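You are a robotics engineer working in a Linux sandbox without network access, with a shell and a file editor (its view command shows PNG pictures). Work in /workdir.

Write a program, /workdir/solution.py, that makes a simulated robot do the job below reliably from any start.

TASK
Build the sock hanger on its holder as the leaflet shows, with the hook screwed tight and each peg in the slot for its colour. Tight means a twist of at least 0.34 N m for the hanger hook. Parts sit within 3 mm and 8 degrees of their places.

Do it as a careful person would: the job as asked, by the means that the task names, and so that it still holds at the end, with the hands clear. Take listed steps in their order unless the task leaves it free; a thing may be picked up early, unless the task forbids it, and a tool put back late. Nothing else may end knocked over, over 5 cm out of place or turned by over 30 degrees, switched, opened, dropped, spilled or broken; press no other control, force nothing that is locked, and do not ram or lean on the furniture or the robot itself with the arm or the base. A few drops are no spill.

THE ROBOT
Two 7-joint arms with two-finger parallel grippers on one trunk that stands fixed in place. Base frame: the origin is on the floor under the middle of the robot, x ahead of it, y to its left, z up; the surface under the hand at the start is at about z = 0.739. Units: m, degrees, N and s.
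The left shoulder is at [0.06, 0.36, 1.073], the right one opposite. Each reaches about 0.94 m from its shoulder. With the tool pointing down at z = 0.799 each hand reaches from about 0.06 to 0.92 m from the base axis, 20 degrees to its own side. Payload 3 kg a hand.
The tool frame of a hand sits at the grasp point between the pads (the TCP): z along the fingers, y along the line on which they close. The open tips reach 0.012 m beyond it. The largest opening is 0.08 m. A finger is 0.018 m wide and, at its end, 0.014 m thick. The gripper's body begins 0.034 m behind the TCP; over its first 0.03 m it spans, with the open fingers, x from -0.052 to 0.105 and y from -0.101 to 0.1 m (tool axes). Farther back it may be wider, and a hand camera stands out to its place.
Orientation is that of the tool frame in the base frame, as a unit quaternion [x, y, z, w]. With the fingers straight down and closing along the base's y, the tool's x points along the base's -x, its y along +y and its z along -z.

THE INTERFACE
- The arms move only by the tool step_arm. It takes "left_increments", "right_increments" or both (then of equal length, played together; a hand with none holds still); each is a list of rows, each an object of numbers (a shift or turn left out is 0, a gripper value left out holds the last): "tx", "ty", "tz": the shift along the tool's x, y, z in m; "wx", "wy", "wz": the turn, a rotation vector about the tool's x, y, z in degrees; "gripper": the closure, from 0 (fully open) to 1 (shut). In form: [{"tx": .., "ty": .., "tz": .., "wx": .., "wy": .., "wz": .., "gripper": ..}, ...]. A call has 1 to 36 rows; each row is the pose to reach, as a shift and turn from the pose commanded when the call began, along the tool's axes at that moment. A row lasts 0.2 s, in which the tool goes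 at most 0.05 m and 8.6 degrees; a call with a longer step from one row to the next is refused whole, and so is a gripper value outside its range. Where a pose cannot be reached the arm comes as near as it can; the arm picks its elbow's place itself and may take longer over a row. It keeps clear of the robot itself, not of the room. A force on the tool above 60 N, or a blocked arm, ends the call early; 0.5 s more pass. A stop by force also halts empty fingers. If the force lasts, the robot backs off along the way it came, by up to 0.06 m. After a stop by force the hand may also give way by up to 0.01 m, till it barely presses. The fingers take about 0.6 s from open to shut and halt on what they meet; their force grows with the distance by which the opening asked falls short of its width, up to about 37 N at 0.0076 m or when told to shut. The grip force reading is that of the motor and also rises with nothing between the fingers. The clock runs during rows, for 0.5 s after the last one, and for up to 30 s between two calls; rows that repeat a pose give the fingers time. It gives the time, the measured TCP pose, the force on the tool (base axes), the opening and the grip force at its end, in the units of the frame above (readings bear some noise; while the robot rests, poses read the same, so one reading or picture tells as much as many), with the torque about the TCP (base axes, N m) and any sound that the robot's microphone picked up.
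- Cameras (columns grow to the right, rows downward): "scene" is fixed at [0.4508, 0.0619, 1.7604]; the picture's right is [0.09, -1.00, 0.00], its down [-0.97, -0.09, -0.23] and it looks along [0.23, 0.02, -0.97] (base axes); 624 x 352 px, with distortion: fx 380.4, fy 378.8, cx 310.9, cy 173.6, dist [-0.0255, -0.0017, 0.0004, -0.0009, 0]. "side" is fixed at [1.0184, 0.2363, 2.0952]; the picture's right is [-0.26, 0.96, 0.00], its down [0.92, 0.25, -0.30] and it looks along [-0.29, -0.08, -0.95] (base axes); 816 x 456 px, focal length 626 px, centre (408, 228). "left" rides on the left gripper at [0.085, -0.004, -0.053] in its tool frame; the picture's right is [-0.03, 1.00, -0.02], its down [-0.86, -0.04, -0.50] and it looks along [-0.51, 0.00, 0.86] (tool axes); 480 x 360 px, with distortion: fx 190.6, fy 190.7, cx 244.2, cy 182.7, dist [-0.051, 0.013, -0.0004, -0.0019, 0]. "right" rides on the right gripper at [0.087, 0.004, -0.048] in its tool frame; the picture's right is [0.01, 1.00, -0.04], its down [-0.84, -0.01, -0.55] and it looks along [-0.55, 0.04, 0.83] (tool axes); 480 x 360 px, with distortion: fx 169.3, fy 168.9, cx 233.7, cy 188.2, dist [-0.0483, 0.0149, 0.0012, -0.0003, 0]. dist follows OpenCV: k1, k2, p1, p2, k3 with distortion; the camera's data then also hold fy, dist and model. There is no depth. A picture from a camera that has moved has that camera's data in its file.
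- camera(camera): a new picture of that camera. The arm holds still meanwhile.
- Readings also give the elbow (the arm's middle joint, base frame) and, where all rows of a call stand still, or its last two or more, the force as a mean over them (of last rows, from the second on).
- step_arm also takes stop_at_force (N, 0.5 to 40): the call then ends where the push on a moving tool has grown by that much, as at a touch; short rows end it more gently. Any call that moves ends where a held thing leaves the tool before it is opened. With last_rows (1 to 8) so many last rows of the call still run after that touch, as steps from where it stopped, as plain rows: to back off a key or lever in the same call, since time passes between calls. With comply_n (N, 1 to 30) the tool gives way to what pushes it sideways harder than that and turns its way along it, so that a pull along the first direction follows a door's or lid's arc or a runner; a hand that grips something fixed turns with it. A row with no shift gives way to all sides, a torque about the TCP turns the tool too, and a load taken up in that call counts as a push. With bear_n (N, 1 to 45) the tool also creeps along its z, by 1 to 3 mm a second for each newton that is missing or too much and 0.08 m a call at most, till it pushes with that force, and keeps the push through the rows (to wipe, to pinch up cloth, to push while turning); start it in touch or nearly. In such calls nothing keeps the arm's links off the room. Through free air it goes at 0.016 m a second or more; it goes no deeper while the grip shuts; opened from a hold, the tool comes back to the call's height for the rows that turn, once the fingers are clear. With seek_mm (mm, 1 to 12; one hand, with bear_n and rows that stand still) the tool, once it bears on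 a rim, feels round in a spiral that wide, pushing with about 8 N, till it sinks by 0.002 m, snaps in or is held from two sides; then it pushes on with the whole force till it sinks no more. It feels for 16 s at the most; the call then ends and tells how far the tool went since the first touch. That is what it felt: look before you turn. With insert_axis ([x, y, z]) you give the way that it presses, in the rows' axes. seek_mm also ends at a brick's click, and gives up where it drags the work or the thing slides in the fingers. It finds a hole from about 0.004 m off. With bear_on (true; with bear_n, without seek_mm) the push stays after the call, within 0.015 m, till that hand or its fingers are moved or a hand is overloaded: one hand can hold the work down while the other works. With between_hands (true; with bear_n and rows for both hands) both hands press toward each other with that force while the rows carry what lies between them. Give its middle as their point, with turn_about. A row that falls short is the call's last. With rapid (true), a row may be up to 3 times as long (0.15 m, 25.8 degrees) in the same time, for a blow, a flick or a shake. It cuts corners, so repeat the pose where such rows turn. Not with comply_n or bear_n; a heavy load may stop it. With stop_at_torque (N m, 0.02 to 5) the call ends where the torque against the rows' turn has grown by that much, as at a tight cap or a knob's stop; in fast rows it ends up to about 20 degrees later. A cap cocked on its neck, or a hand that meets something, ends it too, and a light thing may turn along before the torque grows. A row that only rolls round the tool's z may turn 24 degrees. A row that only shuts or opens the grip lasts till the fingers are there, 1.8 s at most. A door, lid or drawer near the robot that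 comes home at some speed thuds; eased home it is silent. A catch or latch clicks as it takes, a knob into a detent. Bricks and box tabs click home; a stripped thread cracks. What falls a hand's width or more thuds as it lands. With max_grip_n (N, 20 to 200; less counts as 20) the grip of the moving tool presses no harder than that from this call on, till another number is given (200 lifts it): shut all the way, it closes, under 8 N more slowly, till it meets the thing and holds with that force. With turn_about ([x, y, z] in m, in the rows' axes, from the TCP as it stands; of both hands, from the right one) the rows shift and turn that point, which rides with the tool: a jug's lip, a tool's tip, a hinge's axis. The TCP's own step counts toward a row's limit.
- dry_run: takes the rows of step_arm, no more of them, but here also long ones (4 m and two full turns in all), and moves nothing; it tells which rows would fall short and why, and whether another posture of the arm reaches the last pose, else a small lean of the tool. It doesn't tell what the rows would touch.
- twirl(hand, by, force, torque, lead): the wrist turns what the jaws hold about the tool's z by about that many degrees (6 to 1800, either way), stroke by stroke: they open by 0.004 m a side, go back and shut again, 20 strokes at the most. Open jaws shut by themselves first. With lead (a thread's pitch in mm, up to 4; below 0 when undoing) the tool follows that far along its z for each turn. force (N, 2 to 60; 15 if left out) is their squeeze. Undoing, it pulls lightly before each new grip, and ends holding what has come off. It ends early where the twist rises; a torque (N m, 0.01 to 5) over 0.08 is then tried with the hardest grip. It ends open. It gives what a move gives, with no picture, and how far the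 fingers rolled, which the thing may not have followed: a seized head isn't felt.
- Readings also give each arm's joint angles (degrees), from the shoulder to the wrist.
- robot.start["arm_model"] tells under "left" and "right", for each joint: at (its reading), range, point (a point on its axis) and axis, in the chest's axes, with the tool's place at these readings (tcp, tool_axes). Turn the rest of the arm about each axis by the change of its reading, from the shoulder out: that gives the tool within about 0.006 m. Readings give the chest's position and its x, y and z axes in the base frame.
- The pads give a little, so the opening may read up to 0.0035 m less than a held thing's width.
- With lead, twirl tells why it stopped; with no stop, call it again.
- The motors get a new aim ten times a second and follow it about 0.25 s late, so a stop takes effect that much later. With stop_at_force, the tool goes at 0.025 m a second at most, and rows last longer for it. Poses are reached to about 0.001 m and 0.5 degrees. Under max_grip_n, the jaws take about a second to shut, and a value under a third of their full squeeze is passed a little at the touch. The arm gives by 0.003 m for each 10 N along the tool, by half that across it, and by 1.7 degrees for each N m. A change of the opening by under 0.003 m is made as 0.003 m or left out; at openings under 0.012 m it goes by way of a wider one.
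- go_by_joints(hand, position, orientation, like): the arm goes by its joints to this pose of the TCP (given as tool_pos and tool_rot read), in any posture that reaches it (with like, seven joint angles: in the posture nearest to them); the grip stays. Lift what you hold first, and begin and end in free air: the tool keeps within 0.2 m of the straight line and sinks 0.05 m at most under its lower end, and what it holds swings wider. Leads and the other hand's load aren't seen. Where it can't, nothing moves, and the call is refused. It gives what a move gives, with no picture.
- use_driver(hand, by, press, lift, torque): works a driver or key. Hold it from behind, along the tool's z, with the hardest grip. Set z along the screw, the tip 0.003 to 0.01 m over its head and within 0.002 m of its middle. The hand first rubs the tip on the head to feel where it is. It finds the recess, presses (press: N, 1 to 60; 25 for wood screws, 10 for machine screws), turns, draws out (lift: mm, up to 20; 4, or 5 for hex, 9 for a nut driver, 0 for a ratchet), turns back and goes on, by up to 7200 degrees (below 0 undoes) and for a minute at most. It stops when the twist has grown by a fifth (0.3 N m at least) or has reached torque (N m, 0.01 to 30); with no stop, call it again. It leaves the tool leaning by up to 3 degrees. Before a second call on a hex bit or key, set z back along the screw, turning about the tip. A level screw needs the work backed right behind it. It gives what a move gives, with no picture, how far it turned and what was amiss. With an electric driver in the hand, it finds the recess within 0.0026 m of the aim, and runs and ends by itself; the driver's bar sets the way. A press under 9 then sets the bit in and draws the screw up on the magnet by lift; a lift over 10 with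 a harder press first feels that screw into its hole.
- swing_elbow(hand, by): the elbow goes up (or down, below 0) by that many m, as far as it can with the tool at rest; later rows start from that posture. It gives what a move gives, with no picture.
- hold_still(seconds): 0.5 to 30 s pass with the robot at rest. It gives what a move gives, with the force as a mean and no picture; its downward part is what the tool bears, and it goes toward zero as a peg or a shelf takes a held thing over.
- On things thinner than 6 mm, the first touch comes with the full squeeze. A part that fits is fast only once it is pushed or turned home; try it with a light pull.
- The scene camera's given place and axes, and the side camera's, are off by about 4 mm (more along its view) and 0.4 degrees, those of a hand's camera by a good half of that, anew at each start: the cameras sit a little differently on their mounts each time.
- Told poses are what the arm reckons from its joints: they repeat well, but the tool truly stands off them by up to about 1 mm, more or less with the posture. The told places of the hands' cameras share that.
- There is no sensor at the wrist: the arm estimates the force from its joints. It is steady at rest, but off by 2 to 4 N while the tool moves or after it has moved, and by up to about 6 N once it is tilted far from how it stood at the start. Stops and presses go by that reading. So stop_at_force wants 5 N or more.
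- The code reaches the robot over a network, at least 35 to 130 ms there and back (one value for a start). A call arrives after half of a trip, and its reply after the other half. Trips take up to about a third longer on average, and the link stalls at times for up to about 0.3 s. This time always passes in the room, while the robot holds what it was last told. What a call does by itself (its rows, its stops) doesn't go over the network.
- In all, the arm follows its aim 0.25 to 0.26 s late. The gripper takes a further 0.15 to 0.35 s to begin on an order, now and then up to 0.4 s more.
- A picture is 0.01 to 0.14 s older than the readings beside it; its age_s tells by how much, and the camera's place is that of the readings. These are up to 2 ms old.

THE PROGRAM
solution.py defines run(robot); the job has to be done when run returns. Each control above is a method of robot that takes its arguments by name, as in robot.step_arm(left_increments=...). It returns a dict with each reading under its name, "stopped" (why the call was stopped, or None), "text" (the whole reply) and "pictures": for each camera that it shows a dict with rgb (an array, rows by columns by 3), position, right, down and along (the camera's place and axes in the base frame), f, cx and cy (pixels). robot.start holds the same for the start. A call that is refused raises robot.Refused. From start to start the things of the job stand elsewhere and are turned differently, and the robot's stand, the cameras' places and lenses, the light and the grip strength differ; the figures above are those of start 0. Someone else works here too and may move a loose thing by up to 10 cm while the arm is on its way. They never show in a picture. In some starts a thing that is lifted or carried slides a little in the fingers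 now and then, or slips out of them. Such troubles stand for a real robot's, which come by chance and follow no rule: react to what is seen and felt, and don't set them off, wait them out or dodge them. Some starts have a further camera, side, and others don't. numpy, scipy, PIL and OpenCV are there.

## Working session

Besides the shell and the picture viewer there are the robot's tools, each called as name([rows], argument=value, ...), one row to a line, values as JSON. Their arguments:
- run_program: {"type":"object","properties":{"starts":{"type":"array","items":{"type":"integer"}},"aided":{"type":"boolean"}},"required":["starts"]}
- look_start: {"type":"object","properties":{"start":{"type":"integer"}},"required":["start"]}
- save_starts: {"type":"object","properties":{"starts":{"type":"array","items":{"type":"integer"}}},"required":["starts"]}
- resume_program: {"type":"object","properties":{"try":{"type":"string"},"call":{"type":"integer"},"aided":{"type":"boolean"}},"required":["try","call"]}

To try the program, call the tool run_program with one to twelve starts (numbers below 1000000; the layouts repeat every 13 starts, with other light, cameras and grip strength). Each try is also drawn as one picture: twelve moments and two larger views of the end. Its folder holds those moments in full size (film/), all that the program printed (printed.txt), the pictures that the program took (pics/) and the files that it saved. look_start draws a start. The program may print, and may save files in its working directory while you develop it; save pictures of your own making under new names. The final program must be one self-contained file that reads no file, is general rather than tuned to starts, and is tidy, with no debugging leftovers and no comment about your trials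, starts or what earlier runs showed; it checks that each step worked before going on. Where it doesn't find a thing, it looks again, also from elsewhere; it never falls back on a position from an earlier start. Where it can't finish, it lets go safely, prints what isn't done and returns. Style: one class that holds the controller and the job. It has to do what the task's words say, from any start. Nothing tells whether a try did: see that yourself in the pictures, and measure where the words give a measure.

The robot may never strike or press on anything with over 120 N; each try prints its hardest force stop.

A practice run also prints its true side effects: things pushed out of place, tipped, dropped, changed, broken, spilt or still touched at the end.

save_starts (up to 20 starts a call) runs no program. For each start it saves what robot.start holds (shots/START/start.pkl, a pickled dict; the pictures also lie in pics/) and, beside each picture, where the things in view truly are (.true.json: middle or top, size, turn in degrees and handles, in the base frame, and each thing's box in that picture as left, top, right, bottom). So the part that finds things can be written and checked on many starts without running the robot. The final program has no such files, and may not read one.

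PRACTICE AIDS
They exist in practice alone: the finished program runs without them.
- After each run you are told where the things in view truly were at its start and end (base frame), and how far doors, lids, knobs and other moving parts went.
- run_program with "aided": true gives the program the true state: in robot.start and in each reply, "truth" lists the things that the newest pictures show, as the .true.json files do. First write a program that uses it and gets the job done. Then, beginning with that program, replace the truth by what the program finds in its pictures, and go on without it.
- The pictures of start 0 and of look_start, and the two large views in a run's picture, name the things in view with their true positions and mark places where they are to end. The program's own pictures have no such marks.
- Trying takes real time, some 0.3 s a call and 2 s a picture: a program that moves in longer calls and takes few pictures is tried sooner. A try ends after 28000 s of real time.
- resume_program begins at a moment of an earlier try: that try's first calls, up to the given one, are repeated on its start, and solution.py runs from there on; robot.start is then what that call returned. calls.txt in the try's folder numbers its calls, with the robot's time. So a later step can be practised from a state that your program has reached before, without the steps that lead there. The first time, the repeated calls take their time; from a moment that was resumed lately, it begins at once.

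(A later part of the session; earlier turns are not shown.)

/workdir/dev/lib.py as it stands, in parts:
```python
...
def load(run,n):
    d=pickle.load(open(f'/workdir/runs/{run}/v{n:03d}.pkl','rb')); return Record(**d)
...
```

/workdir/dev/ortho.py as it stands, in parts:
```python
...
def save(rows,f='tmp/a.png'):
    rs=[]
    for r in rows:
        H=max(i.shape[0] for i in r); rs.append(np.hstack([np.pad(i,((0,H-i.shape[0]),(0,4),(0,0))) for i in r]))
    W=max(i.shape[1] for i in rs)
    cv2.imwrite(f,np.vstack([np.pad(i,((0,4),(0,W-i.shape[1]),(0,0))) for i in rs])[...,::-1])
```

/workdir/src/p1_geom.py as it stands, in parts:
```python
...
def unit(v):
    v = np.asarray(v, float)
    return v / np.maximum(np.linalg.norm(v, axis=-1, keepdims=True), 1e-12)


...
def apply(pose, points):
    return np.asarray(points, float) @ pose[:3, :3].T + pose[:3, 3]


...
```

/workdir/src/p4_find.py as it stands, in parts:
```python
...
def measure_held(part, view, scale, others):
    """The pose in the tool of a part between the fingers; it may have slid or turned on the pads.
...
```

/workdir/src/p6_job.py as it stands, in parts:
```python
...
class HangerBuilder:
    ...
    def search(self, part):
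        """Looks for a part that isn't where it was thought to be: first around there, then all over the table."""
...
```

```bash
cd /workdir && cat dev/debug.py dev/st dev/ln; cat src/p1_geom.py | head -70
```

```text
# ======== DEV ONLY ========
import pickle, time, copy, traceback
np.set_printoptions(precision=4, suppress=True, linewidth=200)
_log = open("log.txt", "w"); _depth = [0]; _B = [None]; _n = [0]
def L(*a):
    print("  " * _depth[0] + " ".join(str(x) for x in a), file=_log, flush=True)
def ps(p):
    return "(%.1f %.1f %.1f|y%.1f t%.1f)" % (*(p[:3, 3] * 1000), heading(p[:3, 0]), min(angle_between(p[:3, 2], Z), 999))
def brief(x):
    if isinstance(x, np.ndarray): return ps(x) if x.shape == (4, 4) else (str(x) if x.size < 7 else "arr")
    if isinstance(x, Record):
        if hasattr(x, "rgb"): return "view%s" % getattr(x, "n", "")
        if hasattr(x, "name"): return x.name
        if hasattr(x, "depth"): return "station"
        if hasattr(x, "grip"): return "move[%.1f %s %s grip%s end%s final=%s]" % (x.cost, x.hand, brief(x.part), ps(x.grip), ps(pose_of(x.place) @ x.way), getattr(x.place, "name", "station"))
        if hasattr(x, "kind"): return "%s/%s%s" % (x.kind, getattr(x, "colour", ""), ps(x.pose))
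        return str({k: brief(v) for k, v in vars(x).items()})
    if isinstance(x, (list, tuple)): return "[" + ",".join(brief(y) for y in x) + "]" if len(x) < 7 and not (len(x) > 2 and hasattr(x[0], "kind")) else "[%d]" % len(x)
    if isinstance(x, float): return "%.4g" % x
    return str(x)
def wrap(name):
    f = getattr(HangerBuilder, name)
    def g(self, *a, **k):
        L(name, *[brief(x) for x in a], *["%s=%s" % (x, brief(y)) for x, y in k.items()]); _depth[0] += 1; t = time.process_time()
        try: r = f(self, *a, **k)
        finally: _depth[0] -= 1
        t = time.process_time() - t
        if r is not None or t > 2: L("=" + name, brief(r), "cpu%.1f" % t if t > 2 else "")
        return r
    setattr(HangerBuilder, name, g)
QUIET = set("__init__ height_over push straighten tool opening play go rise others surroundings path_to arrived look plan hover with_pegs stations refit park grip holding free_parts built twist is_parked relax follow shows_colour taking_costs hemmed_in_by way_out rack_slots work build".split())
for _name, _f in list(vars(HangerBuilder).items()):
    if callable(_f) and _name not in QUIET: wrap(_name)
_look = HangerBuilder.look
def look(self, hand):
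    v = _look(self, hand); v.n = _n[0]; _n[0] += 1
    pickle.dump(dict(view=v, parts=self.parts, scale=self.scale, table=self.table, truth=self.robot.truth, state={k: x for k, x in vars(self).items() if k not in ("robot", "reading")}), open("v%03d.pkl" % v.n, "wb"))
    L("PIC", v.n, hand); return v
HangerBuilder.look = look
_fit = fit
def fit(body, views, scale, freedom, *a, **k):
    import sys
    p0 = body[0].pose.copy(); r = _fit(body, views, scale, freedom, *a, **k)
    _shares.append((r.share, r.count))
    if k.get("calibrate") and "self" in sys._getframe(1).f_locals:
        L("fit", body[0].kind, len(body), "share %.2f n%d" % (r.share, r.count), "d", (1000 * (body[0].pose - p0)[:3, 3]).round(1), rotation_of(body[0].pose @ inverse(p0)).round(1), ps(body[0].pose), true_of(body[0]))
        if k.get("calibrate"): L("scale %.4f" % r.scale, [((m[:3, 3] * 1000).round(1), rotation_of(m).round(2)) for m in _B[0].mounts.values()])
    return r
_shares = []
def said(name, part, p0):
    L(name, part.kind, "%.2f n%d /%d" % (*max(_shares), len(_shares)), "d", (1000 * (part.pose - p0)[:3, 3]).round(1), rotation_of(part.pose @ inverse(p0)).round(1), ps(part.pose), true_of(part))
_refit = HangerBuilder.refit
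def refit(self, body, *a, **k):
    p0 = body[0].pose.copy(); _shares.clear(); r = _refit(self, body, *a, **k); said("refit", body[0], p0); return r
HangerBuilder.refit = refit
_mh = measure_held
def measure_held(part, view, *a, **k):
    _shares.clear(); r = _mh(part, view, *a, **k); said("held", new_part(part.kind, view.tool @ r), part.pose); return r
def true_of(part):
    T = [x for x in _B[0].robot.truth or [] if part.kind in x["name"]]
    if not T: return ""
    c = _B[0].scale * model(part.kind).corners; c = apply(part.pose, (c.min(0) + c.max(0)) / 2)
    x = min(T, key=lambda x: np.linalg.norm(x["centre"] - c))
    return "TRUE d%s y%s t%s" % ((1000 * (x["centre"] - c)).round(1), x.get("yaw"), x.get("tilt"))
class Proxy:
    def __init__(s, r): s.r = r; s.start = r.start; s.Refused = r.Refused; s.truth = None; s.n = 0
    def __getattr__(s, name):
        def f(**k):
            d = getattr(s.r, name)(**k); s.n += 1
            if name == "camera": s.truth = d.get("truth"); return d
            if name == "dry_run": L("#%d dry" % s.n, d["text"][:150]); return d
            hs = [h for h in HANDS if h + "_increments" in k or k.get("hand") == h]
            for h in hs:
                rows = k.get(h + "_increments", [{}]); o = {a: b for a, b in k.items() if "increments" not in a}
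                L("#%d %s %s %dr" % (s.n, name if name != "step_arm" else "", h[0], len(rows)), "g%.0f" % (80 - 80 * rows[-1]["gripper"]) if "gripper" in rows[-1] else "", o or "",
                  (1000 * np.array(d[h + "_tool_pos"])).round(1), "F", d[h + "_ft_force"], "Tz", d[h + "_wrist_torque"][2], "w%.1f/%.0f" % (1000 * d[h + "_grip_width"], d[h + "_gripper_force"]),
                  "q", np.int32(d[h + "_joint angles"]), "t%.0f" % d["time_s"], ("STOP " + d["stopped"]) if d["stopped"] else "",
                  {a: b for a, b in d.items() if a not in s.start and "mean force" not in a and a != "truth" and "joints allow" not in a} or "")
            return d
        return f
def run(robot):
    b = _B[0] = HangerBuilder(Proxy(robot))
    try: b.work()
    except Exception: L(traceback.format_exc()); print(traceback.format_exc()[-200:])
def restore(self, run, n):
    d = pickle.load(open("/workdir/runs/%s/v%03d.pkl" % (run, n), "rb"))
    if "state" in d:
        self.__dict__.update(d["state"])
        for p in self.parts:
            if not hasattr(p, "carrier"): p.carrier = p.rack
        return
    v = d["view"]; self.parts, self.scale, self.table = d["parts"], d["scale"], d["table"]
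    self.mounts[v.hand][:] = v.mount; self.balances[v.hand][:] = v.balance; self.holder = self.parts[0]
#!/usr/bin/env python
"""st RUN... : one line story per run"""
import sys,re
for run in sys.argv[1:]:
    out=[]; pic=0
    for n,l in enumerate(open('/workdir/runs/%s/log.txt'%run.split('/')[-1])):
        l=l.strip()
        if l.startswith('PIC'): pic=l.split()[1]
        m=re.match(r'=next_move move\[([\d.]+) (\w)\w+ (\w+)/(\w+)\(.*?t([\d.]+)\).*final=(.*?)\]',l)
        if m: out.append('%s%s%.0f%s%s'%(m[3][:2],m[2].upper(),float(m[1]),'t%.0f'%float(m[5]) if float(m[5])>3 else '','>' if m[6]=='station' else ''))
        elif l.startswith('DROP'): out.append('DROP')
        elif 'left the tool' in l: out.append('SLIP')
        elif l.startswith('search'): out.append('S@%s'%pic)
        elif l.startswith('=search False'): out.append('LOST')
        elif re.match(r'=(pick|deliver|insert|sits|confirm|screw|square_up|travel) False',l): out.append('!%s:%d'%(l[1:4],n+1))
        elif re.match(r'(swing|push_home|feel_in|put_aside)',l): out.append(l[:4])
        elif 'Error' in l: out.append(l[:100])
    print(run[-8:],' '.join(out))
#!/bin/bash
# ln RUN FROM TO [WIDTH]
sed -n "$2,$3p" runs/$1/log.txt | sed 's/{"[a-z]* joints allow[^}]*}//; s/  */ /g; s/stop_at_force/saf/; s/ q \[[^]]*\]//; s/stopped in row \([0-9]*\) ([a-z]* hand): the force on the tool changed.*/r\1 force/' | grep -v "=travel True\|=look_at\|^ *plan \|^ *confirm \|=confirm True\|^ *aim \|^ *let_go\|^ *insert \|^ *shows_colour\|=shows_colour T\|=reach_for T\|carry_out\|^ *pick \|^ *next_move\|=pick T\|^ *reach_for\|^ *press \|^ *sits \|^ *deliver\|^ *lift_out" | cut -c1-${4:-170}
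"""Builds the sock hanger on its holder: hub, four arms, hook and twelve pegs.

Poses are 4 x 4 matrices in the base frame, lengths are metres and angles degrees.
Every part has a small solid model. Its pose comes from fitting the model's edges to
pictures of the hand cameras; grips are chosen by reach and clearance.
"""
from contextlib import suppress
from functools import lru_cache
from itertools import permutations, product
from types import SimpleNamespace as Record

import cv2
import numpy as np
from scipy import ndimage
from scipy.optimize import linear_sum_assignment
from scipy.spatial.transform import Rotation

HANDS = ("left", "right")
SIDES = {"left": 1, "right": -1}
X, Y, Z = np.eye(3)
MM = 0.001
FULL_OPENING = 0.08
PIXEL_OFFSET = 0.5
TABLE_HEIGHT = 0.739
TABLE_SIDES = np.array(list(product((-0.07, 0.2), (-0.57, 0.57), [0])))
AREA = np.array([[0.40, -0.70], [1.20, 0.76]])

SHOULDER = np.array([0.06, 0.36, 1.073])
UPPER_ARM, FOREARM, WRIST_OFFSET, WRIST_BACK = 0.3266, 0.3928, 0.088, 0.207
ROLL_MIDDLE, ROLL_RANGE = -45.0, 164.0

# Boxes round the gripper's body, its camera and the wrist, in mm in the tool frame.
HAND_FRONT = [((-19, -101, -50), (19, 101, -34)), ((-52, -28, -80), (-19, 28, -35)),
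              ((62, -24, -80), (108, 24, -33))]
HAND_BACK = [((-26, -102, -75), (26, 102, -55)), ((-32, -104, -106), (32, 104, -75)),
             ((30, -24, -110), (108, 24, -80)), ((-52, -52, -250), (52, 52, -106))]
MARGIN_COSTS = {1: np.inf, 3: 6.0, 6: 2.0, 12: 0.7}
REGRIP_COST = 6.0
ROUGH_COST = 45.0
MOST_MOVES = 60
DRAG_HEIGHT = 10 * MM
CLEAR_HEIGHT = 0.14

GIVE_PER_NEWTON = 0.45 * MM
PUSH_FIT_LENGTH = 27 * MM
PUSH_FIT_FORCE = 45.0
SOCKET_PLAY = 2.85
THREAD_LEAD = 1.7 * MM
TIGHT_TWIST = 0.5
TIP_EDGE = MM * np.array([7, 0, 11.5])
CAMERA_IN_TOOL = np.array([0.085, 0.0, -0.05])
PARKED = np.array([0.55, 0.66, 1.06])
PARKED_JOINTS = [-31, 5, 0, 113, 0, 61, -31]
OVERVIEW = (("right", 0.62, -0.25), ("right", 0.60, 0.0), ("left", 0.62, 0.42), ("left", 0.62, 0.2), ("left", 0.60, 0.0))

# Sizes of the kit in mm; one common scale factor is measured at every start.
SIZE = Record(
    socket=41.63, socket_hole=27.79, socket_top=62.5, socket_depth=15.0,
    strip_width=28.37, strip_top=6.8,
    post_in=139.0, post_out=154.17, post_width=28.33, post_top=67.1,
    hub=51.63, hub_bottom=11.5, hub_top=29.45, spigot=26.8, stud=10.8, stud_top=53.0,
    hub_corner=4.34, hub_hole=10.1, hub_hole_at=17.12,
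    arm_length=140.94, arm_width=21.07, arm_bottom=13.4, arm_top=22.55, foot=11.5,
    tenon=9.64, tenon_at=-64.73, arm_seat=17.15,
    slot_length=16.67, slot_width=10.81, slot_first=-22.82, slot_pitch=32.37,
    rack_length=148.7, rack_width=91.7, rack_top=78.5, rack_board=7.0,
    rack_pitch=43.75, rack_row=45.8,
    head=19.3, head_height=10.6, neck=10.0, neck_width=15.2, neck_thickness=9.6,
    legs=15.5, legs_width=13.3, legs_thickness=8.4, jaws=56.0, jaws_width=9.0, peg_length=72.0, peg_tip=6.2,
    flange=50.8, flange_top=4.4, boss=28.9, boss_top=21.5,
```

```bash
cd /workdir && dev/st runs/024_start0 runs/024_start12 runs/024_start17 runs/024_start24; dev/ln 024_start24 1060 1125 200
```

```text
4_start0 huL2 arL6 arL1 arL1 arL0 hoL13t94> hoL0 peR4 peL4 peL3 peL3 peR11 push peR6 peR5 peL0 peR8 !ins:1103 !ins:1118 !ins:1133 !del:1135 put_ feel peR7 push peR2 peL0 peL0 swin swin
_start12 huR12 !con:103 !con:119 S@16 huR32> S@22 huR1 feel arL18> arL6 arL7 arL5 arL5 hoL18t94> hoL4 peR22 push peR7 peR4 peR2 feel peL11 peR4 peR1 peR0 peR14 !ins:1358 push peR6 peR0 peR0 swin swin swin swin swin swin swin swin !squ:1842
_start17 arL12> huL0 arL2 arL1 arL0 arL0 hoL13t93> hoL0 peL8 peR6 push peR4 push peR3 peR11 push feel peR5 push feel push feel push peR3 peR1 peL12 peR8 !ins:1400 !ins:1415 !ins:1430 !del:1432 put_ feel !ins:1451 feel !sit:1508 S@89 peR3 !con:1573 !con:1588 S@98 peR11 !ins:1657 !ins:1672 !ins:1687 !del:1689 put_ feel !ins:1709 feel !ins:1726 !sit:1783 S@112 peR0 push peR63t87> S@123 peR20t86> peR0
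_start24 arL8> huL4 arR10 arR2 arL1 arL0 hoL15t94> hoR0 !con:473 !con:491 S@35 hoR0 peR3 peR3 peR2 peR2 peR4 peR1 !ins:1087 !ins:1102 !ins:1117 !del:1119 put_ feel !ins:1139 feel !sit:1197 S@77
 refit rack 0.92 n271 /1 d [ 0.5 0.7 -0. ] [-0. 0. -0.] (794.8 -371.3 739.3|y59.4 t0.0) 
 #416 r 1r g27 [ 796.1 -323.1 890.3] F [1.2, 0.9, 1.9] Tz 0.12 w27.0/0 t827 
 #417 r 1r [ 797.2 -322.9 870.8] F [0.8, 0.0, 2.0] Tz 0.09 w27.0/0 t828 
 #418 r 9r {'saf': 9} [ 797.7 -322.2 830.6] F [1.0, 1.2, 3.1] Tz 0.17 w27.0/0 t830 
 #419 r 1r g0 [ 797.8 -322.2 830.7] F [1.2, 1.3, 3.3] Tz 0.19 w17.4/48 t831 
 #420 r 8r [ 797.1 -321.9 915. ] F [1.2, 2.4, 1.1] Tz 0.06 w17.7/48 t833 
 travel right (668.3 -6.0 922.0|y132.8 t180.0)
 #421 r 20r [669.3 -5.7 961.7] F [1.1, -0.2, 1.8] Tz 0.04 w17.4/48 t838 
 #422 r 1r [668.9 -5.6 923.1] F [0.2, 0.2, 1.8] Tz -0.03 w17.4/48 t839 
 PIC 69 right
 held peg 0.44 n30 /1 d [-0. 0. 0.] [-0. -0. -0.] (669.0 -5.6 909.9|y-47.5 t0.3) TRUE d[-1.1 0.5 -0.4] y-66.0 t0
 refit arm 0.76 n149 /8 d [-0.1 0. -0. ] [-0. -0. 0.1] (674.7 -13.0 807.0|y132.9 t0.0) TRUE d[ 0.3 -0. -0.2] y133.0 t0
 #424 r 2r [669.1 -5.9 922. ] F [-0.1, 0.6, 1.4] Tz -0.01 w17.4/48 t840 
 =aim (668.3 -6.0 842.6|y132.9 t180.0) 
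 insert_peg move[1.2 right peg/blue(669.1 -5.9 908.8|y-47.0 t0.1) grip(0.0 0.0 13.2|y180.0 t180.0) end(668.3 -6.0 829.4|y-47.1 t0.0) final=blue peg of arm 2] (668.3 -6.0 842.6|y132.9 t180.0)
 #425 r 11r {'saf': 7} [669. -6.1 904.3] F [1.4, 1.0, 2.9] Tz 0.04 w17.4/48 t842 STOP r6 force
 =insert_peg False 
 =insert False 
 #426 r 7r [669.1 -5.6 984. ] F [0.5, 0.6, -0.2] Tz -0.01 w17.4/48 t844 
 travel right (668.3 -6.0 922.0|y132.9 t180.0)
 #427 r 4r [668. -6.1 922. ] F [0.5, 1.3, 1.4] Tz 0.08 w17.4/48 t845 
 PIC 70 right
 held peg 0.53 n36 /1 d [ 0.3 0.1 -0.9] [-0.6 -0.5 0. ] (668.2 -6.0 907.8|y-47.0 t0.5) TRUE d[-0.3 0.3 0.6] y-65.0 t1
 refit arm 0.82 n153 /8 d [-0.7 -1. -0. ] [ 0. -0. 1.] (674.0 -14.0 807.0|y133.9 t0.0) TRUE d[-0. -0. -0.2] y134.0 t0
 #429 r 2r [667.4 -7.3 922.8] F [3.0, 0.3, 2.4] Tz 0.05 w17.4/48 t847 
 =aim (667.3 -7.3 843.5|y133.9 t179.2) 
 insert_peg move[1.2 right peg/blue(667.6 -7.1 908.6|y-46.5 t0.2) grip(0.0 0.0 13.2|y180.0 t180.0) end(667.4 -7.1 829.4|y-46.1 t0.0) final=blue peg of arm 2] (667.3 -7.3 843.5|y133.9 t179.2)
 #430 r 11r {'saf': 7} [667.2 -7. 903.9] F [0.8, 1.9, 2.6] Tz 0.29 w17.4/48 t848 STOP r6 force
 =insert_peg False 
 =insert False 
 #431 r 7r [666.9 -7.3 983.1] F [1.4, 1.1, 0.4] Tz 0.08 w17.4/48 t850 
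 travel right (667.3 -7.3 923.0|y133.9 t179.2)
 #432 r 4r [667.2 -7.4 922.3] F [1.6, -0.2, 1.4] Tz 0.17 w17.4/48 t852 
 PIC 71 right
 held peg 0.57 n39 /1 d [0.1 0.3 0.5] [-0.7 -0.7 -0. ] (667.4 -6.9 908.6|y-46.4 t0.8) TRUE d[-0.7 0.2 -0.1] y-64.0 t1
 refit arm 0.78 n152 /8 d [-0.5 -0.1 0. ] [ 0. -0. 0.4] (673.5 -14.0 807.0|y134.3 t0.0) TRUE d[-0.5 0. -0.2] y134.0 t0
 #434 r 2r [667.2 -7.4 922.4] F [1.5, 1.0, 2.0] Tz 0.22 w17.4/48 t853 
 =aim (666.9 -7.9 843.1|y134.3 t178.3) 
 insert_peg move[1.2 right peg/blue(667.3 -6.8 908.7|y-45.9 t0.3) grip(0.0 0.0 13.2|y180.0 t180.0) end(666.9 -7.2 829.4|y-45.7 t0.0) final=blue peg of arm 2] (666.9 -7.9 843.1|y134.3 t178.3)
 #435 r 11r {'saf': 7} [666.9 -8.4 904.2] F [0.9, 1.5, 2.7] Tz 0.2 w17.4/48 t855 STOP r6 force
 =insert_peg False 
 =insert False 
 #436 r 7r [666.9 -8.8 982.9] F [1.5, -0.8, -1.4] Tz 0.05 w17.7/48 t857 
 =deliver False 
 #437 r 1r g0 [666.9 -8.6 982.9] F [1.6, -0.8, -1.5] Tz 0.06 w17.7/48 t858 
 put_aside move[1.2 right peg/blue(667.0 -8.0 969.2|y-45.9 t0.1) grip(0.0 0.0 13.2|y180.0 t180.0) end(666.9 -7.2 829.4|y-45.7 t0.0) final=blue peg of arm 2]
 travel right (625.5 -311.4 919.4|y-105.9 t178.3)
 #438 r 18r [ 626.5 -311.3 919.4] F [0.0, 0.9, 1.0] Tz 0.18 w17.4/48 t862 
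```

```bash
cd /workdir && cat > dev/spin.py <<'E'
import sys,re,glob,collections
import numpy as np
rows=[]
for run in sorted(sum([glob.glob('/workdir/runs/%s*'%p) for p in sys.argv[1:]],[])):
    try: lines=open(run+'/log.txt').read().split('\n')
    except: continue
    grip=None; first=False
    for n,l in enumerate(lines):
        l=l.strip()
        m=re.match(r'=next_move move\[([\d.]+) (\w+) peg/(\w+)\((.*?)\|y(\S+) t([\d.]+)\) grip\((.*?)\|y(\S+) t([\d.]+)\)',l)
        if m: grip=m; first=True; w=None
        m=re.search(r' g0 .* w([\d.]+)/',l)
        if m and first: w=float(m[1])
        m=re.match(r'held peg .*\|y(\S+) t([\d.]+)\) TRUE d\[(.*)\] y(\S+) t(\S+)',l)
        if m and first and grip and m[4]!='None':
            first=False
            d=(float(m[4])-float(m[1])+90)%180-90
            ok='?'
            for k in range(n,min(n+40,len(lines))):
                mm=re.match(r'=insert (\w+)',lines[k].strip())
                if mm: ok=mm[1]; break
            rows.append((run[-11:],n+1,grip[2],float(grip[8]),float(grip[9]),float(grip[6]),w,d,m[3],m[5],ok))
print(len(rows))
for r in rows:
    if abs(r[7])>4 or r[-1]!='True': print(*r)
E
python dev/spin.py 020 023 024
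```

```text
258
/020_start8 1079 left -105.0 130.0 89.9 17.6 -12.900000000000006  0.4  0.2 -0.4 4 False
023_start16 1377 right -150.0 160.0 0.0 18.0 -4.599999999999994  0.4 -0.8  2.  0 True
023_start17 1419 right 150.0 170.0 0.0 17.7 37.400000000000006  34.1 -30.8 -66.5 14 True
023_start17 1714 left 180.0 135.0 85.9 17.7 -25.69999999999999  -2.3 159.5 -92.6 0 True
023_start17 1773 right -165.0 180.0 0.0 17.9 -2.200000000000003   0.9  -0.2 -90.7 0 False
023_start17 1874 right 180.0 180.0 0.0 17.7 -3.4000000000000057   1.5  -2.2 -91.2 0 False
023_start23 1270 right -165.0 180.0 0.0 17.8 -2.5999999999999943  4.5 -3.3 -2.8 0 False
023_start24 1021 right 180.0 180.0 0.0 17.4 -24.5 -3.   4.8 -1.5 0 False
/024_start0 1095 right 90.0 150.0 0.0 17.3 3.8000000000000114  2.4  2.1 -0.1 0 False
024_start12 1047 right 180.0 170.0 0.0 18.4 6.299999999999997  1.1 -0.4 -0.2 0 True
024_start12 1350 right 150.0 140.0 0.0 18.4 2.6999999999999886 -0.5 -0.9 -0.1 0 False
024_start17 1392 right 90.0 150.0 0.0 17.7 0.0 2.  1.7 0.1 1 False
024_start17 1649 right 90.0 150.0 0.0 17.7 -1.1999999999999886 -24.6  20.3 -89.  0 False
024_start17 2035 right 90.0 135.0 86.2 17.7 4.599999999999994  0.5 -0.1  0.1 2 True
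024_start24 1079 right 180.0 180.0 0.0 17.4 -18.5 -1.1  0.5 -0.4 0 False
```

```bash
cd /workdir && dev/ln 024_start0 1075 1106 220; echo; dev/ln 024_start17 1372 1402 220
```

```text
 PIC 67 right
 refit rack 0.76 n142 /1 d [ 0.2 -0.4 -0. ] [-0. 0. -0.2] (830.4 -94.3 738.8|y97.3 t0.0) 
 #399 r 1r g27 [847. -48.3 890.7] F [0.0, -1.6, -0.8] Tz 0.44 w27.6/0 t802 
 #400 r 1r [847.6 -48.6 870.6] F [-0.2, -2.5, -1.6] Tz 0.28 w27.6/0 t803 
 #401 r 8r {'saf': 9} [847.2 -48.4 830.9] F [0.3, -0.5, -0.1] Tz 0.32 w27.6/0 t805 
 #402 r 1r g0 [846.9 -48.5 832.2] F [-0.1, -0.4, 0.2] Tz 0.34 w17.3/37 t806 
 #403 r 8r [846.8 -48.2 916.4] F [-0.4, -1.7, -0.7] Tz 0.14 w17.3/37 t808 
 travel right (798.0 24.3 931.7|y-128.7 t150.0)
 #404 r 10r [797.9 24.8 930.6] F [0.3, -0.6, -0.9] Tz 0.15 w17.0/38 t811 
 PIC 68 right
 held peg 0.94 n66 /1 d [-1. -1.3 -0.3] [-1. 0.8 -0. ] (797.0 23.5 914.3|y141.2 t1.3) TRUE d[ 2.4 2.1 -0.1] y-35.0 t0
 refit arm 0.87 n282 /8 d [ 0.4 -0.4 0. ] [-0. -0. -0.2] (766.3 49.6 805.8|y-38.9 t0.0) TRUE d[0.7 0.4 0.1] y-39.0 t0
 #406 r 2r [798.8 24.3 932. ] F [-0.3, -1.4, -0.7] Tz 0.14 w17.0/38 t812 
 =aim (799.1 24.7 853.3|y-128.9 t148.7) 
 insert_peg move[8.2 right peg/red(798.1 23.3 915.6|y141.3 t0.1) grip(0.0 0.0 16.0|y90.0 t150.0) end(798.4 23.7 836.9|y141.1 t0.0) final=red peg of arm 4] (799.1 24.7 853.3|y-128.9 t148.7)
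 #407 r 13r {'saf': 7} [799.1 25.1 915.6] F [-0.7, -1.1, -1.3] Tz 0.28 w17.3/37 t814 STOP r6 force
 =insert_peg False 
 =insert False 
 #408 r 7r [798.9 24.7 994.6] F [0.6, -1.7, -2.3] Tz 0.06 w17.0/37 t816 
 travel right (799.1 24.7 932.1|y-128.9 t148.7)

 PIC 80 right
 refit rack 0.74 n122 /1 d [-0.5 1.1 -0. ] [ 0. 0. -0.1] (843.6 -197.8 734.9|y74.7 t0.0) 
 #522 r 1r g27 [ 878.6 -162.2 889.1] F [-0.3, 0.7, 0.4] Tz 0.03 w27.3/0 t1048 
 #523 r 1r [ 877.9 -161.5 870.3] F [-0.1, -1.5, 0.4] Tz 0.18 w27.3/0 t1049 
 #524 r 9r {'saf': 9} [ 877.6 -161.5 829.9] F [0.6, 0.4, 2.9] Tz 0.29 w27.3/0 t1052 
 #525 r 1r g0 [ 877.5 -161.5 830.2] F [0.8, 0.3, 4.2] Tz 0.22 w17.7/38 t1053 
 #526 r 8r [ 877.4 -161.5 915.2] F [-1.0, 0.6, 0.6] Tz 0.12 w17.7/38 t1055 
 travel right (832.3 -40.0 931.2|y-123.9 t150.0)
 #527 r 14r [832.1 -40.4 931.3] F [-2.8, 0.6, 0.0] Tz 0.13 w17.7/38 t1058 
 PIC 81 right
 held peg 0.82 n59 /1 d [-0.9 -0.8 -0.4] [-1.2 0.8 -0. ] (831.3 -41.1 914.6|y146.0 t1.1) TRUE d[2. 1.7 0.1] y146.0 t1
 refit arm 0.88 n286 /8 d [ 0.6 -0.4 -0. ] [ 0. 0. -0.4] (798.0 -16.9 803.2|y-34.3 t0.0) TRUE d[-0. -0.1 -0.5] y-34.0 t0
 #529 r 2r [833.5 -40.2 931.6] F [-3.6, -0.2, -0.5] Tz -0.09 w17.7/38 t1060 
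 =aim (833.4 -40.2 851.5|y-124.3 t148.6) 
 insert_peg move[8.4 right peg/red(832.8 -40.6 914.9|y145.9 t0.1) grip(0.0 0.0 16.2|y90.0 t150.0) end(832.7 -40.6 834.8|y145.7 t0.0) final=red peg of arm 4] (833.4 -40.2 851.5|y-124.3 t148.6)
 #530 r 13r {'saf': 7} [833.4 -40.2 914.9] F [-0.5, 1.2, 1.2] Tz 0.14 w17.7/38 t1062 STOP r6 force
 =insert_peg False 
 =insert False 
 #531 r 7r [834. -40.9 994.4] F [0.6, -0.5, 3.3] Tz 0.17 w17.7/38 t1064 
```

```bash
cd /workdir && sed -n 70,153p src/p1_geom.py | head -30; cat src/p2_shapes.py | sed -n 1,150p
```

```text
    flange=50.8, flange_top=4.4, boss=28.9, boss_top=21.5,
    wire=7.2, ring=18.75, ring_at=54.5, ring_from=-33.7, stem_top=29.4,
    sheet_width=405.0, sheet_height=330.0, sheet_lean=30.0,
)
MIDDLE = {"hub": (0, 0, 19), "arm": (0, 0, 16), "hook": (0, 0, 16), "peg": (0, 0, -18)}
SYMMETRY = {"hub": 4, "arm": 1, "hook": 1, "peg": 2, "holder": 4, "rack": 2}
SPINE = {"hub": [(0, 0, 6), (0, 0, 26), (0, 0, 46)], "arm": [(x, 0, 18) for x in range(-63, 64, 21)],
         "hook": [(0, 0, 14), (18, 0, 54), (0, 0, 73), (-18, 0, 54)], "peg": [(0, 0, z) for z in range(6, -70, -18)]}
PLAN_VIEW = MM * np.array([0, -150, 62])
PEG_TINTS = {"red": (0.7, -0.3, -0.4), "yellow": (0.4, 0.25, -0.65), "blue": (-0.4, 0.03, 0.37)}


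# ---------------------------------------------------------------------------- geometry

def unit(v):
    v = np.asarray(v, float)
    return v / np.maximum(np.linalg.norm(v, axis=-1, keepdims=True), 1e-12)


def shift(v):
    pose = np.eye(4)
    pose[:3, 3] = v
    return pose


def turn(axis, degrees=1.0):
    pose = np.eye(4)
    pose[:3, :3] = cv2.Rodrigues(np.radians(np.asarray(axis, float) * degrees))[0]
    return pose

# ------------------------------------------------------------------------- part models
# An edge sample is a row of: point, tangent, the normals of its two faces, the radius
# it is rounded with, and the widths of its two faces. Outlines of round bodies have no
# normals, and their radius is signed for the side.

def straight_edge(start, end, normals, widths, radius=0.0, trim=2.0, spacing=3.0):
    start, end = np.array(start, float), np.array(end, float)
    length = np.linalg.norm(end - start)
    along = (end - start) / length
    trim = min(trim, 0.35 * length)
    steps = np.linspace(trim, length - trim, max(2, int(round(length) / spacing)))
    inset = radius * (normals[0] + normals[1])
    return [np.r_[start + s * along - inset, along, normals[0], normals[1], radius, widths]
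            for s in steps]


def box_edges(low, high, bevel=0.0, corner=0.0, spacing=3.0):
    bounds, axes, rows = np.array([low, high], float), np.eye(3), []
    extent = bounds[1] - bounds[0]
    for k, side_a, side_b in product(range(3), (0, 1), (0, 1)):
        a, b = (k + 1) % 3, (k + 2) % 3
        start = bounds[0, k] * axes[k] + bounds[side_a, a] * axes[a] + bounds[side_b, b] * axes[b]
        normals = (2 * side_a - 1) * axes[a], (2 * side_b - 1) * axes[b]
        rows += straight_edge(start, start + extent[k] * axes[k], normals, extent[[b, a]],
                              corner if k == 2 else bevel, 2.0 + round(corner) / 2, spacing)
    return rows


def hole_edges(centre, length, width, depth, facing=1):
    rows = []
    for (across, along, a, b), side in product(((X, Y, length, width), (Y, X, width, length)), (-1, 1)):
        middle = np.array(centre, float) + side * across * a / 2
        rows += straight_edge(middle - along * b / 2, middle + along * b / 2,
                              (facing * Z, -side * across), (20, depth), spacing=2.0)
    return rows


def round_outline(start, end, radius, trim=1.5):
    return [row for side in (-1, 1)
            for row in straight_edge(start, end, (0 * Z, 0 * Z), (0, 0), side * radius, trim, 2.0)]


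def cylinder_edges(diameter, bottom, top, bevel=0.8):
    rows = round_outline(bottom * Z, top * Z, diameter / 2)
    for angle in np.linspace(0, 2 * np.pi, 48 if diameter > 25 else 24, endpoint=False):
        out = np.array([np.cos(angle), np.sin(angle), 0])
        for height, face in ((bottom, -Z), (top, Z)):
            point = out * diameter / 2 + height * Z - bevel * (out + face)
            rows.append(np.r_[point, np.cross(Z, out), face, out, bevel, diameter, top - bottom])
    return rows


def block(length, width, bottom, top, x=0.0, y=0.0):
    return (x - length / 2, y - width / 2, bottom), (x + length / 2, y + width / 2, top)


def holder_model(s):
    post_at, post = (s.post_in + s.post_out) / 2, s.post_out - s.post_in
    boxes = [block(s.socket, s.socket, s.strip_top, s.socket_top),
             block(2 * s.post_out, s.strip_width, 0, s.strip_top),
             block(s.strip_width, 2 * s.post_out, 0, s.strip_top)]
    for side in (-1, 1):
        boxes += [block(post, s.post_width, 0, s.post_top, x=side * post_at),
                  block(s.post_width, post, 0, s.post_top, y=side * post_at)]
    edges = hole_edges(s.socket_top * Z, s.socket_hole, s.socket_hole, s.socket_depth)
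    for number, box in enumerate(boxes):
        edges += [row for row in box_edges(*box, 0.5, 0.5, 8.0 if number in (1, 2) else 4.0)
                  if row[2] > box[0][2] + 1]
    return edges, boxes, [], []


def hub_model(s):
    boxes = [block(s.hub, s.hub, s.hub_bottom, s.hub_top), block(s.spigot, s.spigot, 0, s.hub_bottom)]
    edges = box_edges(*boxes[0], 0.5, s.hub_corner) + box_edges(*boxes[1], 0.5, 1.0)
    for out in (X, Y, -X, -Y):
        edges += hole_edges(out * s.hub_hole_at + s.hub_top * Z, s.hub_hole, s.hub_hole, 13)
    edges += round_outline(s.hub_top * Z, s.stud_top * Z, s.stud / 2)
    return edges, boxes, [(s.stud / 2, s.hub_top, s.stud_top)], []


def arm_model(s):
    half, thickness = s.arm_length / 2, s.arm_top - s.arm_bottom
    foot = block(s.foot, s.arm_width, 0, s.arm_bottom + 2, x=half - s.foot / 2)
    tenon = block(s.tenon, s.tenon, 0, s.arm_bottom + 2, x=s.tenon_at)
    edges = box_edges(*block(s.arm_length, s.arm_width, s.arm_bottom, s.arm_top), 0.5, 3.0, 4.0)
    edges += [row for row in box_edges(*foot, 0.5, 2.0) + box_edges(*tenon, 0.3, 0.3, 2.0)
              if row[2] < s.arm_bottom]
    rail = (s.arm_width - s.slot_width) / 2
    boxes = [foot, tenon] + [block(s.arm_length, rail, s.arm_bottom, s.arm_top,
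                                   y=side * (s.arm_width - rail) / 2) for side in (-1, 1)]
    ends = [-half]
    for x in s.slot_first + s.slot_pitch * np.arange(3):
        ends += [x - s.slot_length / 2, x + s.slot_length / 2]
        edges += hole_edges((x, 0, s.arm_top), s.slot_length, s.slot_width, thickness)
        edges += hole_edges((x, 0, s.arm_bottom), s.slot_length, s.slot_width, thickness, -1)
    for a, b in np.reshape(ends + [half], (-1, 2)):
        boxes.append(block(b - a, s.arm_width, s.arm_bottom, s.arm_top, x=(a + b) / 2))
    return edges, boxes, [], []


def rack_model(s):
    board = block(s.rack_length, s.rack_width, s.rack_top - s.rack_board, s.rack_top)
    edges = [row for row in box_edges(*board, 0.5, 3.0, 4.0) if row[2] > s.rack_top - 1]
    base = block(s.rack_length + 8, s.rack_width + 8, 0, 5)
    return edges, [base, block(s.rack_length, s.rack_width, 0, s.rack_top)], [], []


def peg_model(s):
    """The origin is under the head; the flat body hangs below, wide along x."""
    edges = cylinder_edges(s.head, 0, s.head_height)
    profile = np.array([(s.neck_width, s.neck_thickness, 0), (s.neck_width, s.neck_thickness, s.neck),
                        (s.legs_width, s.legs_thickness, s.legs), (s.jaws_width, s.legs_thickness, s.jaws),
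                        (s.peg_tip, s.legs_thickness, s.peg_length)])
    for a, b in product((-1, 1), repeat=2):
        corners = profile * (a / 2, b / 2, -1)
        for start, end in zip(corners, corners[1:]):
            edges += straight_edge(start, end, (a * X, b * Y), (0, 0), trim=1.0)
    boxes = [block(width, thickness, -depth, 0) for width, thickness, depth in profile[1:]]
    edges += [row for row in box_edges(*boxes[-1], spacing=2.0) if row[2] < 1 - s.peg_length]
    return edges, boxes, [(s.head / 2, 0, s.head_height)], []


def hook_model(s):
    """The origin is under the flange; the ring lies in the x-z plane and is closed at +x."""
    angles = np.radians(np.linspace(s.ring_from, 204, 11))
    wire = [s.boss_top * Z, s.stem_top * Z]
    wire += [s.ring_at * Z + s.ring * (np.cos(a) * X + np.sin(a) * Z) for a in angles]
    edges = cylinder_edges(s.flange, 0, s.flange_top, 1.2) + cylinder_edges(s.boss, 1, s.boss_top, 1.2)
    for start, end in zip(wire, wire[1:]):
        edges += round_outline(start, end, s.wire / 2, trim=1.0)
    cylinders = [(s.flange / 2, 0, s.flange_top), (s.boss / 2, 0, s.boss_top)]
    beads = [np.r_[start + t * (end - start), s.wire / 2]
             for start, end in zip(wire, wire[1:]) for t in (0.0, 0.5)] + [np.r_[wire[-1], s.wire / 2]]
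    return edges, [], cylinders, beads


def leaflet_model(s):
    """The origin is the middle of the sheet's lower edge; z runs up the sheet and x goes into it."""
    corner = Y * s.sheet_width / 2
    edges = straight_edge(-corner, corner, (-X, -Z), (0, 0), spacing=8.0)
    for side in (-1, 1):
        edges += straight_edge(side * corner, side * corner + 100 * Z, (-X, side * Y), (0, 0), spacing=5.0)
    return edges, [block(2, s.sheet_width + 20, z, z + 10, x=1) for z in np.arange(0, s.sheet_height, 10)], [], []


@lru_cache(maxsize=None)
def model(kind):
    """Edge samples and solids (boxes, cylinders round z, beads) of a kind of part, unscaled."""
    edges, boxes, cylinders, beads = {
        "holder": holder_model, "hub": hub_model, "arm": arm_model, "rack": rack_model,
```

```bash
cd /workdir && python -c "
import json,glob
f=sorted(glob.glob('shots/*/pics/*scene.true.json'))[0]
d=json.load(open(f))
d=d if isinstance(d,list) else d.get('things',d)
for x in d:
    if 'peg' in x['name'] or 'arm' in x['name']: print(x)
" | head -8; grep -n "def measure_held" -A28 src/p4_find.py
```

```text
{'name': 'hanger arm', 'centre': [0.534, 0.34, 0.75], 'size': [0.139, 0.021, 0.023], 'yaw': -63.0, 'tilt': 0, 'foot_top_z': [0.739, 0.761]}
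{'name': 'hanger arm', 'centre': [0.687, 0.351, 0.75], 'size': [0.139, 0.021, 0.023], 'yaw': -71.0, 'tilt': 0, 'foot_top_z': [0.739, 0.761], 'box': [206, 154, 242, 169]}
{'name': 'hanger arm', 'centre': [0.811, 0.422, 0.75], 'size': [0.139, 0.021, 0.023], 'yaw': -56.0, 'tilt': 0, 'foot_top_z': [0.739, 0.761], 'box': [172, 105, 221, 134]}
{'name': 'hanger arm', 'centre': [0.625, 0.178, 0.75], 'size': [0.139, 0.021, 0.023], 'yaw': 76.0, 'tilt': 0, 'foot_top_z': [0.739, 0.761], 'box': [251, 179, 302, 203]}
{'name': 'hanger peg', 'centre': [0.604, -0.134, 0.786], 'size': [0.019, 0.019, 0.083], 'yaw': 95.0, 'tilt': 0, 'foot_top_z': [0.744, 0.827], 'box': [394, 201, 402, 208]}
{'name': 'hanger peg', 'centre': [0.652, -0.173, 0.786], 'size': [0.019, 0.019, 0.083], 'yaw': 95.0, 'tilt': 0, 'foot_top_z': [0.744, 0.827], 'box': [410, 183, 418, 190]}
{'name': 'hanger peg', 'centre': [0.814, -0.14, 0.786], 'size': [0.019, 0.019, 0.083], 'yaw': 97.0, 'tilt': 0, 'foot_top_z': [0.744, 0.827], 'box': [394, 121, 406, 136]}
{'name': 'hanger peg', 'centre': [0.645, -0.087, 0.786], 'size': [0.019, 0.019, 0.083], 'yaw': -86.0, 'tilt': 0, 'foot_top_z': [0.744, 0.827], 'box': [375, 183, 384, 191]}
363:def measure_held(part, view, scale, others):
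364-    """The pose in the tool of a part between the fingers; it may have slid or turned on the pads.
365-
366-    A peg is seen nearly end on, so only small shifts of it can be told apart.
367-    """
368-    best, is_peg = (0.45, part.pose), part.kind == "peg"
369-    for x, z, pitch in sorted(product((0, -6, 6), (0, -4, 5), (0, -10, 10, -20, 20)), key=np.linalg.norm):
370-        trial = new_part(part.kind, view.tool @ shift(MM * (x * X + z * Z)) @ turn(Y, pitch) @ inverse(view.tool) @ part.pose)
371-        result = fit([trial], [view], scale, (1.5, 0.5, 1.5, 0.05, 1 if is_peg else 3, 0.1), (6, 4, 3, 2, 2), others, view.tool)
372-        if result.share > best[0] + 0.05:
373-            best = result.share, trial.pose
374-        if best[0] > 0.7 or is_peg:
375-            break
376-    return inverse(view.tool) @ best[1]
377-
378-
379-def find_leaflet(views, table, scale, known):
380-    """The leaflet, found as a white sheet of its width that stands on the table, or None."""
381-    half, lean = SIZE.sheet_width / 2, turn(Y, SIZE.sheet_lean)
382-    across = np.linspace(12 - half, half - 12, 9)
383-    inside = [(0, y, 10) for y in across] + [(0, side * (half - 12), z) for side in (-1, 1) for z in (30, 60, 90)]
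384-    outside = [(0, y, -12) for y in across] + [(0, side * (half + 14), z) for side in (-1, 1) for z in (10, 30, 50)]
385-    poses = np.array([shift((x, y, table)) @ turned for turned in [turn(Z, yaw) @ lean for yaw in range(-18, 19, 3)]
386-                      for x in np.arange(0.76, 1.14, 0.01) for y in np.arange(-0.4, 0.5, 0.015)])
387-    points = placed(poses, MM * np.array(inside + outside))
388-    total, count = 0, 0.5
389-    for view in views:
390-        pixels, shown = project(view, points)
391-        total, count = total + shown * sample(evidence(view, "white", table, scale, known), pixels), count + shown
```

```bash
cd /workdir/dev && cat h1.py h3.py h6.py; cat lib.py
```

```text
from lib import *
import re
# collect held-peg pictures
cases=[]
for run in sorted(os.listdir('/workdir/runs')):
    if run[:3] not in ('018','019','020','023'): continue
    pic=None
    for l in open(f'/workdir/runs/{run}/log.txt'):
        l=l.strip()
        if l.startswith('PIC'): pic=int(l.split()[1])
        if l.startswith('pick '): first=True
        if l.startswith('held peg'):
            b=builder(run,pic)
            if b.truth and first:
                part=b.load.part
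                T=[x for x in b.truth if 'peg' in x['name']]
                c=b.scale*model('peg').corners; c0=(c.min(0)+c.max(0))/2
                if not T: continue
                x=min(T,key=lambda x:np.linalg.norm(x['centre']-apply(part.pose,c0)))
                cases.append(dict(run=run,n=pic,view=b.view,part=part,scale=b.scale,others=b.others(part),true=x,c0=c0))
            first=False
pickle.dump(cases,open('/workdir/tmp/heldpegs.pkl','wb')); print(len(cases)); print(cases[0]['true'])
from lib import *
cases=pickle.load(open('/workdir/tmp/heldpegs.pkl','rb'))
E=[];out=[]
for c in cases:
    x=c['true']
    if np.linalg.norm(x['centre']-apply(c['part'].pose,c['c0']))>.02: continue
    p=c['view'].tool@measure_held(c['part'],c['view'],c['scale'],c['others'])
    d=1000*(x['centre']-apply(p,c['c0'])); dy=(x['yaw']-heading(p[:3,0])+90)%180-90; t=angle_between(p[:3,2],Z)
    E.append((np.linalg.norm(d[:2]),abs(dy),abs(t-x['tilt'])))
    if E[-1][0]>1.8 or abs(dy)>6 or E[-1][2]>2: out.append('%s/%d d%.1f y%.0f t%.1f/%d'%(c['run'],c['n'],E[-1][0],dy,t,x['tilt']))
E=np.array(E); print('mean',E.mean(0),'p95',np.percentile(E,95,0)); print('  '+'\n  '.join(out))
from lib import *
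cases=pickle.load(open('/workdir/tmp/heldpegs.pkl','rb'))
ims=[]
for c in cases:
    if '%s/%d'%(c['run'],c['n']) not in sys.argv[1:]: continue
    v=c['view']
    p=v.tool@measure_held(c['part'],v,c['scale'],c['others'])
    t=new_part('peg',c['part'].pose); r=fit([t],[v],c['scale'],(1.5,.5,1.5,.05,1,.1),(6,4,3,2,2),c['others'],v.tool)
    t2=new_part('peg',c['part'].pose); r2=fit([t2],[v],c['scale'],(1.5,.5,1.5,.05,1,.1),(3,3,2,2),c['others'],v.tool)
    print(c['run'],c['n'],r.share,(inverse(v.tool)@t.pose-inverse(v.tool)@c['part'].pose)[:3,3]*1000,r2.share,(inverse(v.tool)@t2.pose-inverse(v.tool)@c['part'].pose)[:3,3]*1000)
    for q in (c['part'].pose,p): ims.append(overlay(v,[new_part('peg',q)],c['scale'],5))
sheet(ims)
import glob,pickle,sys,os,json,time
sys.path.insert(0,'/workdir/dev')
for _f in sorted(glob.glob('/workdir/src/p*.py')): exec(compile(open(_f).read(),_f,'exec'))
np.set_printoptions(precision=4,suppress=True,linewidth=170)
def lview(f,mounts,opening=0.08):
    d=pickle.load(open(f,'rb')); r=d['r']
    st=pickle.load(open('/workdir/shots/%s/start.pkl'%f.split('_start')[1].split('/')[0],'rb'))
    v=make_view(d)
    for h in HANDS:
        if st['pictures'][h]['f']==d['f']:
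            T=shift(st[h+'_tool_pos']); T[:3,:3]=Rotation.from_quat(st[h+'_tool_rot']).as_matrix()
            v=make_view(d,h,v.told@inverse(make_view(st['pictures'][h]).told)@T,opening,mounts.setdefault(h,np.eye(4)))
    v.r=r; v.name=f; return v
def overlay(v,parts,scale,zoom=3,crop=True,others=None,size=None):
    im=cv2.resize(v.rgb,None,fx=zoom,fy=zoom,interpolation=cv2.INTER_CUBIC); allp=[]
    for p in parts:
        P,T,_=outline(p,v,scale,parts if others is None else others)
        if len(P)==0: continue
        o,s,_=find_edges(v,P,T,3); px=(project(v,P)[0]+0.5)*zoom-0.5; allp.append(px)
        for q,a,b in zip(px,o,s): cv2.circle(im,tuple(np.round(q).astype(int)),1,(0,255,0) if abs(a)<0.7 and b>3 else (255,0,0),-1)
    if crop and allp:
        px=np.vstack(allp); lo=np.maximum(px.min(0)-12*zoom,0).astype(int); hi=(px.max(0)+12*zoom).astype(int)
        im=im[lo[1]:hi[1],lo[0]:hi[0]]
    if size and max(im.shape[:2])>size: k=size/max(im.shape[:2]); im=cv2.resize(im,None,fx=k,fy=k,interpolation=cv2.INTER_AREA)
    return im[::-1,::-1].copy() if v.hand else im
def sheet(ims,f='/workdir/tmp/a.png',width=1600):
    rows=[[]]
    for i in ims:
        if rows[-1] and sum(j.shape[1]+3 for j in rows[-1])+i.shape[1]>width: rows.append([])
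        rows[-1].append(i)
    rs=[]
    for r in rows:
        H=max(i.shape[0] for i in r); rs.append(np.hstack([np.pad(i,((0,H-i.shape[0]),(0,3),(0,0))) for i in r]))
    W=max(i.shape[1] for i in rs)
    cv2.imwrite(f,np.vstack([np.pad(i,((0,3),(0,W-i.shape[1]),(0,0))) for i in rs])[...,::-1])
def label(im,t):
    im=np.ascontiguousarray(im); cv2.putText(im,str(t),(3,13),0,0.42,(0,0,0),3); cv2.putText(im,str(t),(3,13),0,0.42,(255,255,0),1); return im
def load(run,n):
    d=pickle.load(open(f'/workdir/runs/{run}/v{n:03d}.pkl','rb')); return Record(**d)
def survey_views(run,count=13):
    st=load(run,count+1).state
    V=[load(run,n).view for n in range(count)]
    for v in V: v.mount=st['mounts'][v.hand]; v.balance=st['balances'][v.hand]
    return V,Record(**st)
def builder(run,n=-1):
    if n<0: n+=len(glob.glob(f'/workdir/runs/{run}/v*.pkl'))
    d=load(run,n); b=HangerBuilder.__new__(HangerBuilder); b.__dict__.update(d.state); b.view=d.view; b.truth=d.truth; return b
def ps(p): return "(%.1f %.1f %.1f|y%.1f t%.1f)" % (*(p[:3, 3] * 1000), heading(p[:3, 0]), angle_between(p[:3, 2], Z))
```

```bash
cd /workdir/dev && export OMP_NUM_THREADS=1 && sed -i "s/('018','019','020','023')/('018','019','020','023','024')/" h1.py && python h1.py && cat > h7.py <<'E'
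from lib import *
cases=pickle.load(open('/workdir/tmp/heldpegs.pkl','rb'))
R=[]
for c in cases:
    x=c['true']; T=c['view'].tool
    if np.linalg.norm(x['centre']-apply(c['part'].pose,c['c0']))>.02: continue
    p=T@measure_held(c['part'],c['view'],c['scale'],c['others'])
    u=unit(T[:3,0]*(1,1,0)); w=np.cross(Z,u)
    pitch=np.degrees(np.arcsin(T[2,0]))
    d0=1000*(x['centre']-apply(c['part'].pose,c['c0'])); d1=1000*(x['centre']-apply(p,c['c0']))
    R.append((round(pitch/10)*10,c['view'].hand=='left',d0@u,d1@u,d0@w,d1@w,d0[2],d1[2],np.degrees(np.arcsin(p[:3,2]@u))))
R=np.array(R); np.save('/workdir/tmp/h7.npy',R)
for k in sorted(set(R[:,0])):
  for h in (0,1):
    r=R[(R[:,0]==k)&(R[:,1]==h)]
    if len(r): print(k,h,len(r),'mean',r[:,2:].mean(0).round(1),'sd',r[:,2:].std(0).round(1))
E
python h7.py
```

```text
258
{'name': 'hanger peg', 'centre': [0.779, 0.004, 0.888], 'size': [0.019, 0.019, 0.084], 'yaw': -138.0, 'tilt': 0, 'foot_top_z': [0.846, 0.93]}
-50.0 1 1 mean [-2.  -0.3 -1.2 -0.2  0.1 -0.4  0.2] sd [0. 0. 0. 0. 0. 0. 0.]
-40.0 0 1 mean [-0.7 -0.5  0.6  0.  -0.4  0.1  0.2] sd [0. 0. 0. 0. 0. 0. 0.]
-40.0 1 3 mean [-0.1  0.2 -0.1  0.1  0.  -0.  -0.3] sd [0.  0.3 0.3 0.2 0.6 0.2 0.1]
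-30.0 0 4 mean [-0.9 -1.8  0.4  0.3  0.3  0.1 -0.7] sd [0.3 1.3 0.2 0.4 0.6 0.2 0.7]
-30.0 1 6 mean [-0.5 -0.2  0.1  0.1 -0.4 -0.5 -0.5] sd [1.1 0.9 0.6 0.5 0.7 0.7 0.6]
-20.0 0 19 mean [-0.2 -0.1  0.2 -0.  -0.4 -0.4 -0.2] sd [0.6 0.5 0.6 0.5 1.1 0.8 0.4]
-20.0 1 8 mean [-0.4 -0.4 -0.2 -0.1 -0.6 -1.1 -0.2] sd [0.5 0.6 0.3 0.3 0.8 0.7 0.2]
-10.0 0 34 mean [-0.4 -0.4 -0.  -0.1 -0.5 -0.5  0. ] sd [0.8 0.7 0.5 0.5 0.9 0.7 0.4]
-10.0 1 11 mean [-0.6 -0.3  0.  -0.  -0.5 -0.5 -0.2] sd [0.6 0.6 0.4 0.4 0.7 0.4 0.1]
0.0 0 76 mean [-0.4 -0.2 -0.1 -0.2 -0.5 -0.3  0. ] sd [0.8 0.7 0.4 0.5 0.8 0.7 0.3]
0.0 1 42 mean [-0.4 -0.1 -0.1 -0.  -0.5 -0.5 -0. ] sd [1.  0.7 0.5 0.5 0.6 0.6 0.5]
10.0 0 9 mean [-0.2  0.4  0.1  0.1 -0.5  0.5 -0.1] sd [0.9 0.7 0.4 0.7 0.8 0.8 0.4]
10.0 1 2 mean [-0.6 -0.2 -0.2 -0.3  0.4  0.4  0.3] sd [0.2 0.3 0.1 0.3 0.1 0.1 0. ]
20.0 0 11 mean [-0.1  0.4 -0.3 -0.3 -0.4  0.6 -0. ] sd [1.  0.7 0.5 0.6 1.  0.8 0.3]
30.0 0 8 mean [ 0.3  0.4  0.  -0.  -0.4  0.9 -0.1] sd [0.6 0.4 0.7 0.7 0.9 1.3 0.1]
40.0 0 1 mean [ 0.5 -0.8 -0.5 -0.7 -1.3 -0.1 -0.7] sd [0. 0. 0. 0. 0. 0. 0.]
```

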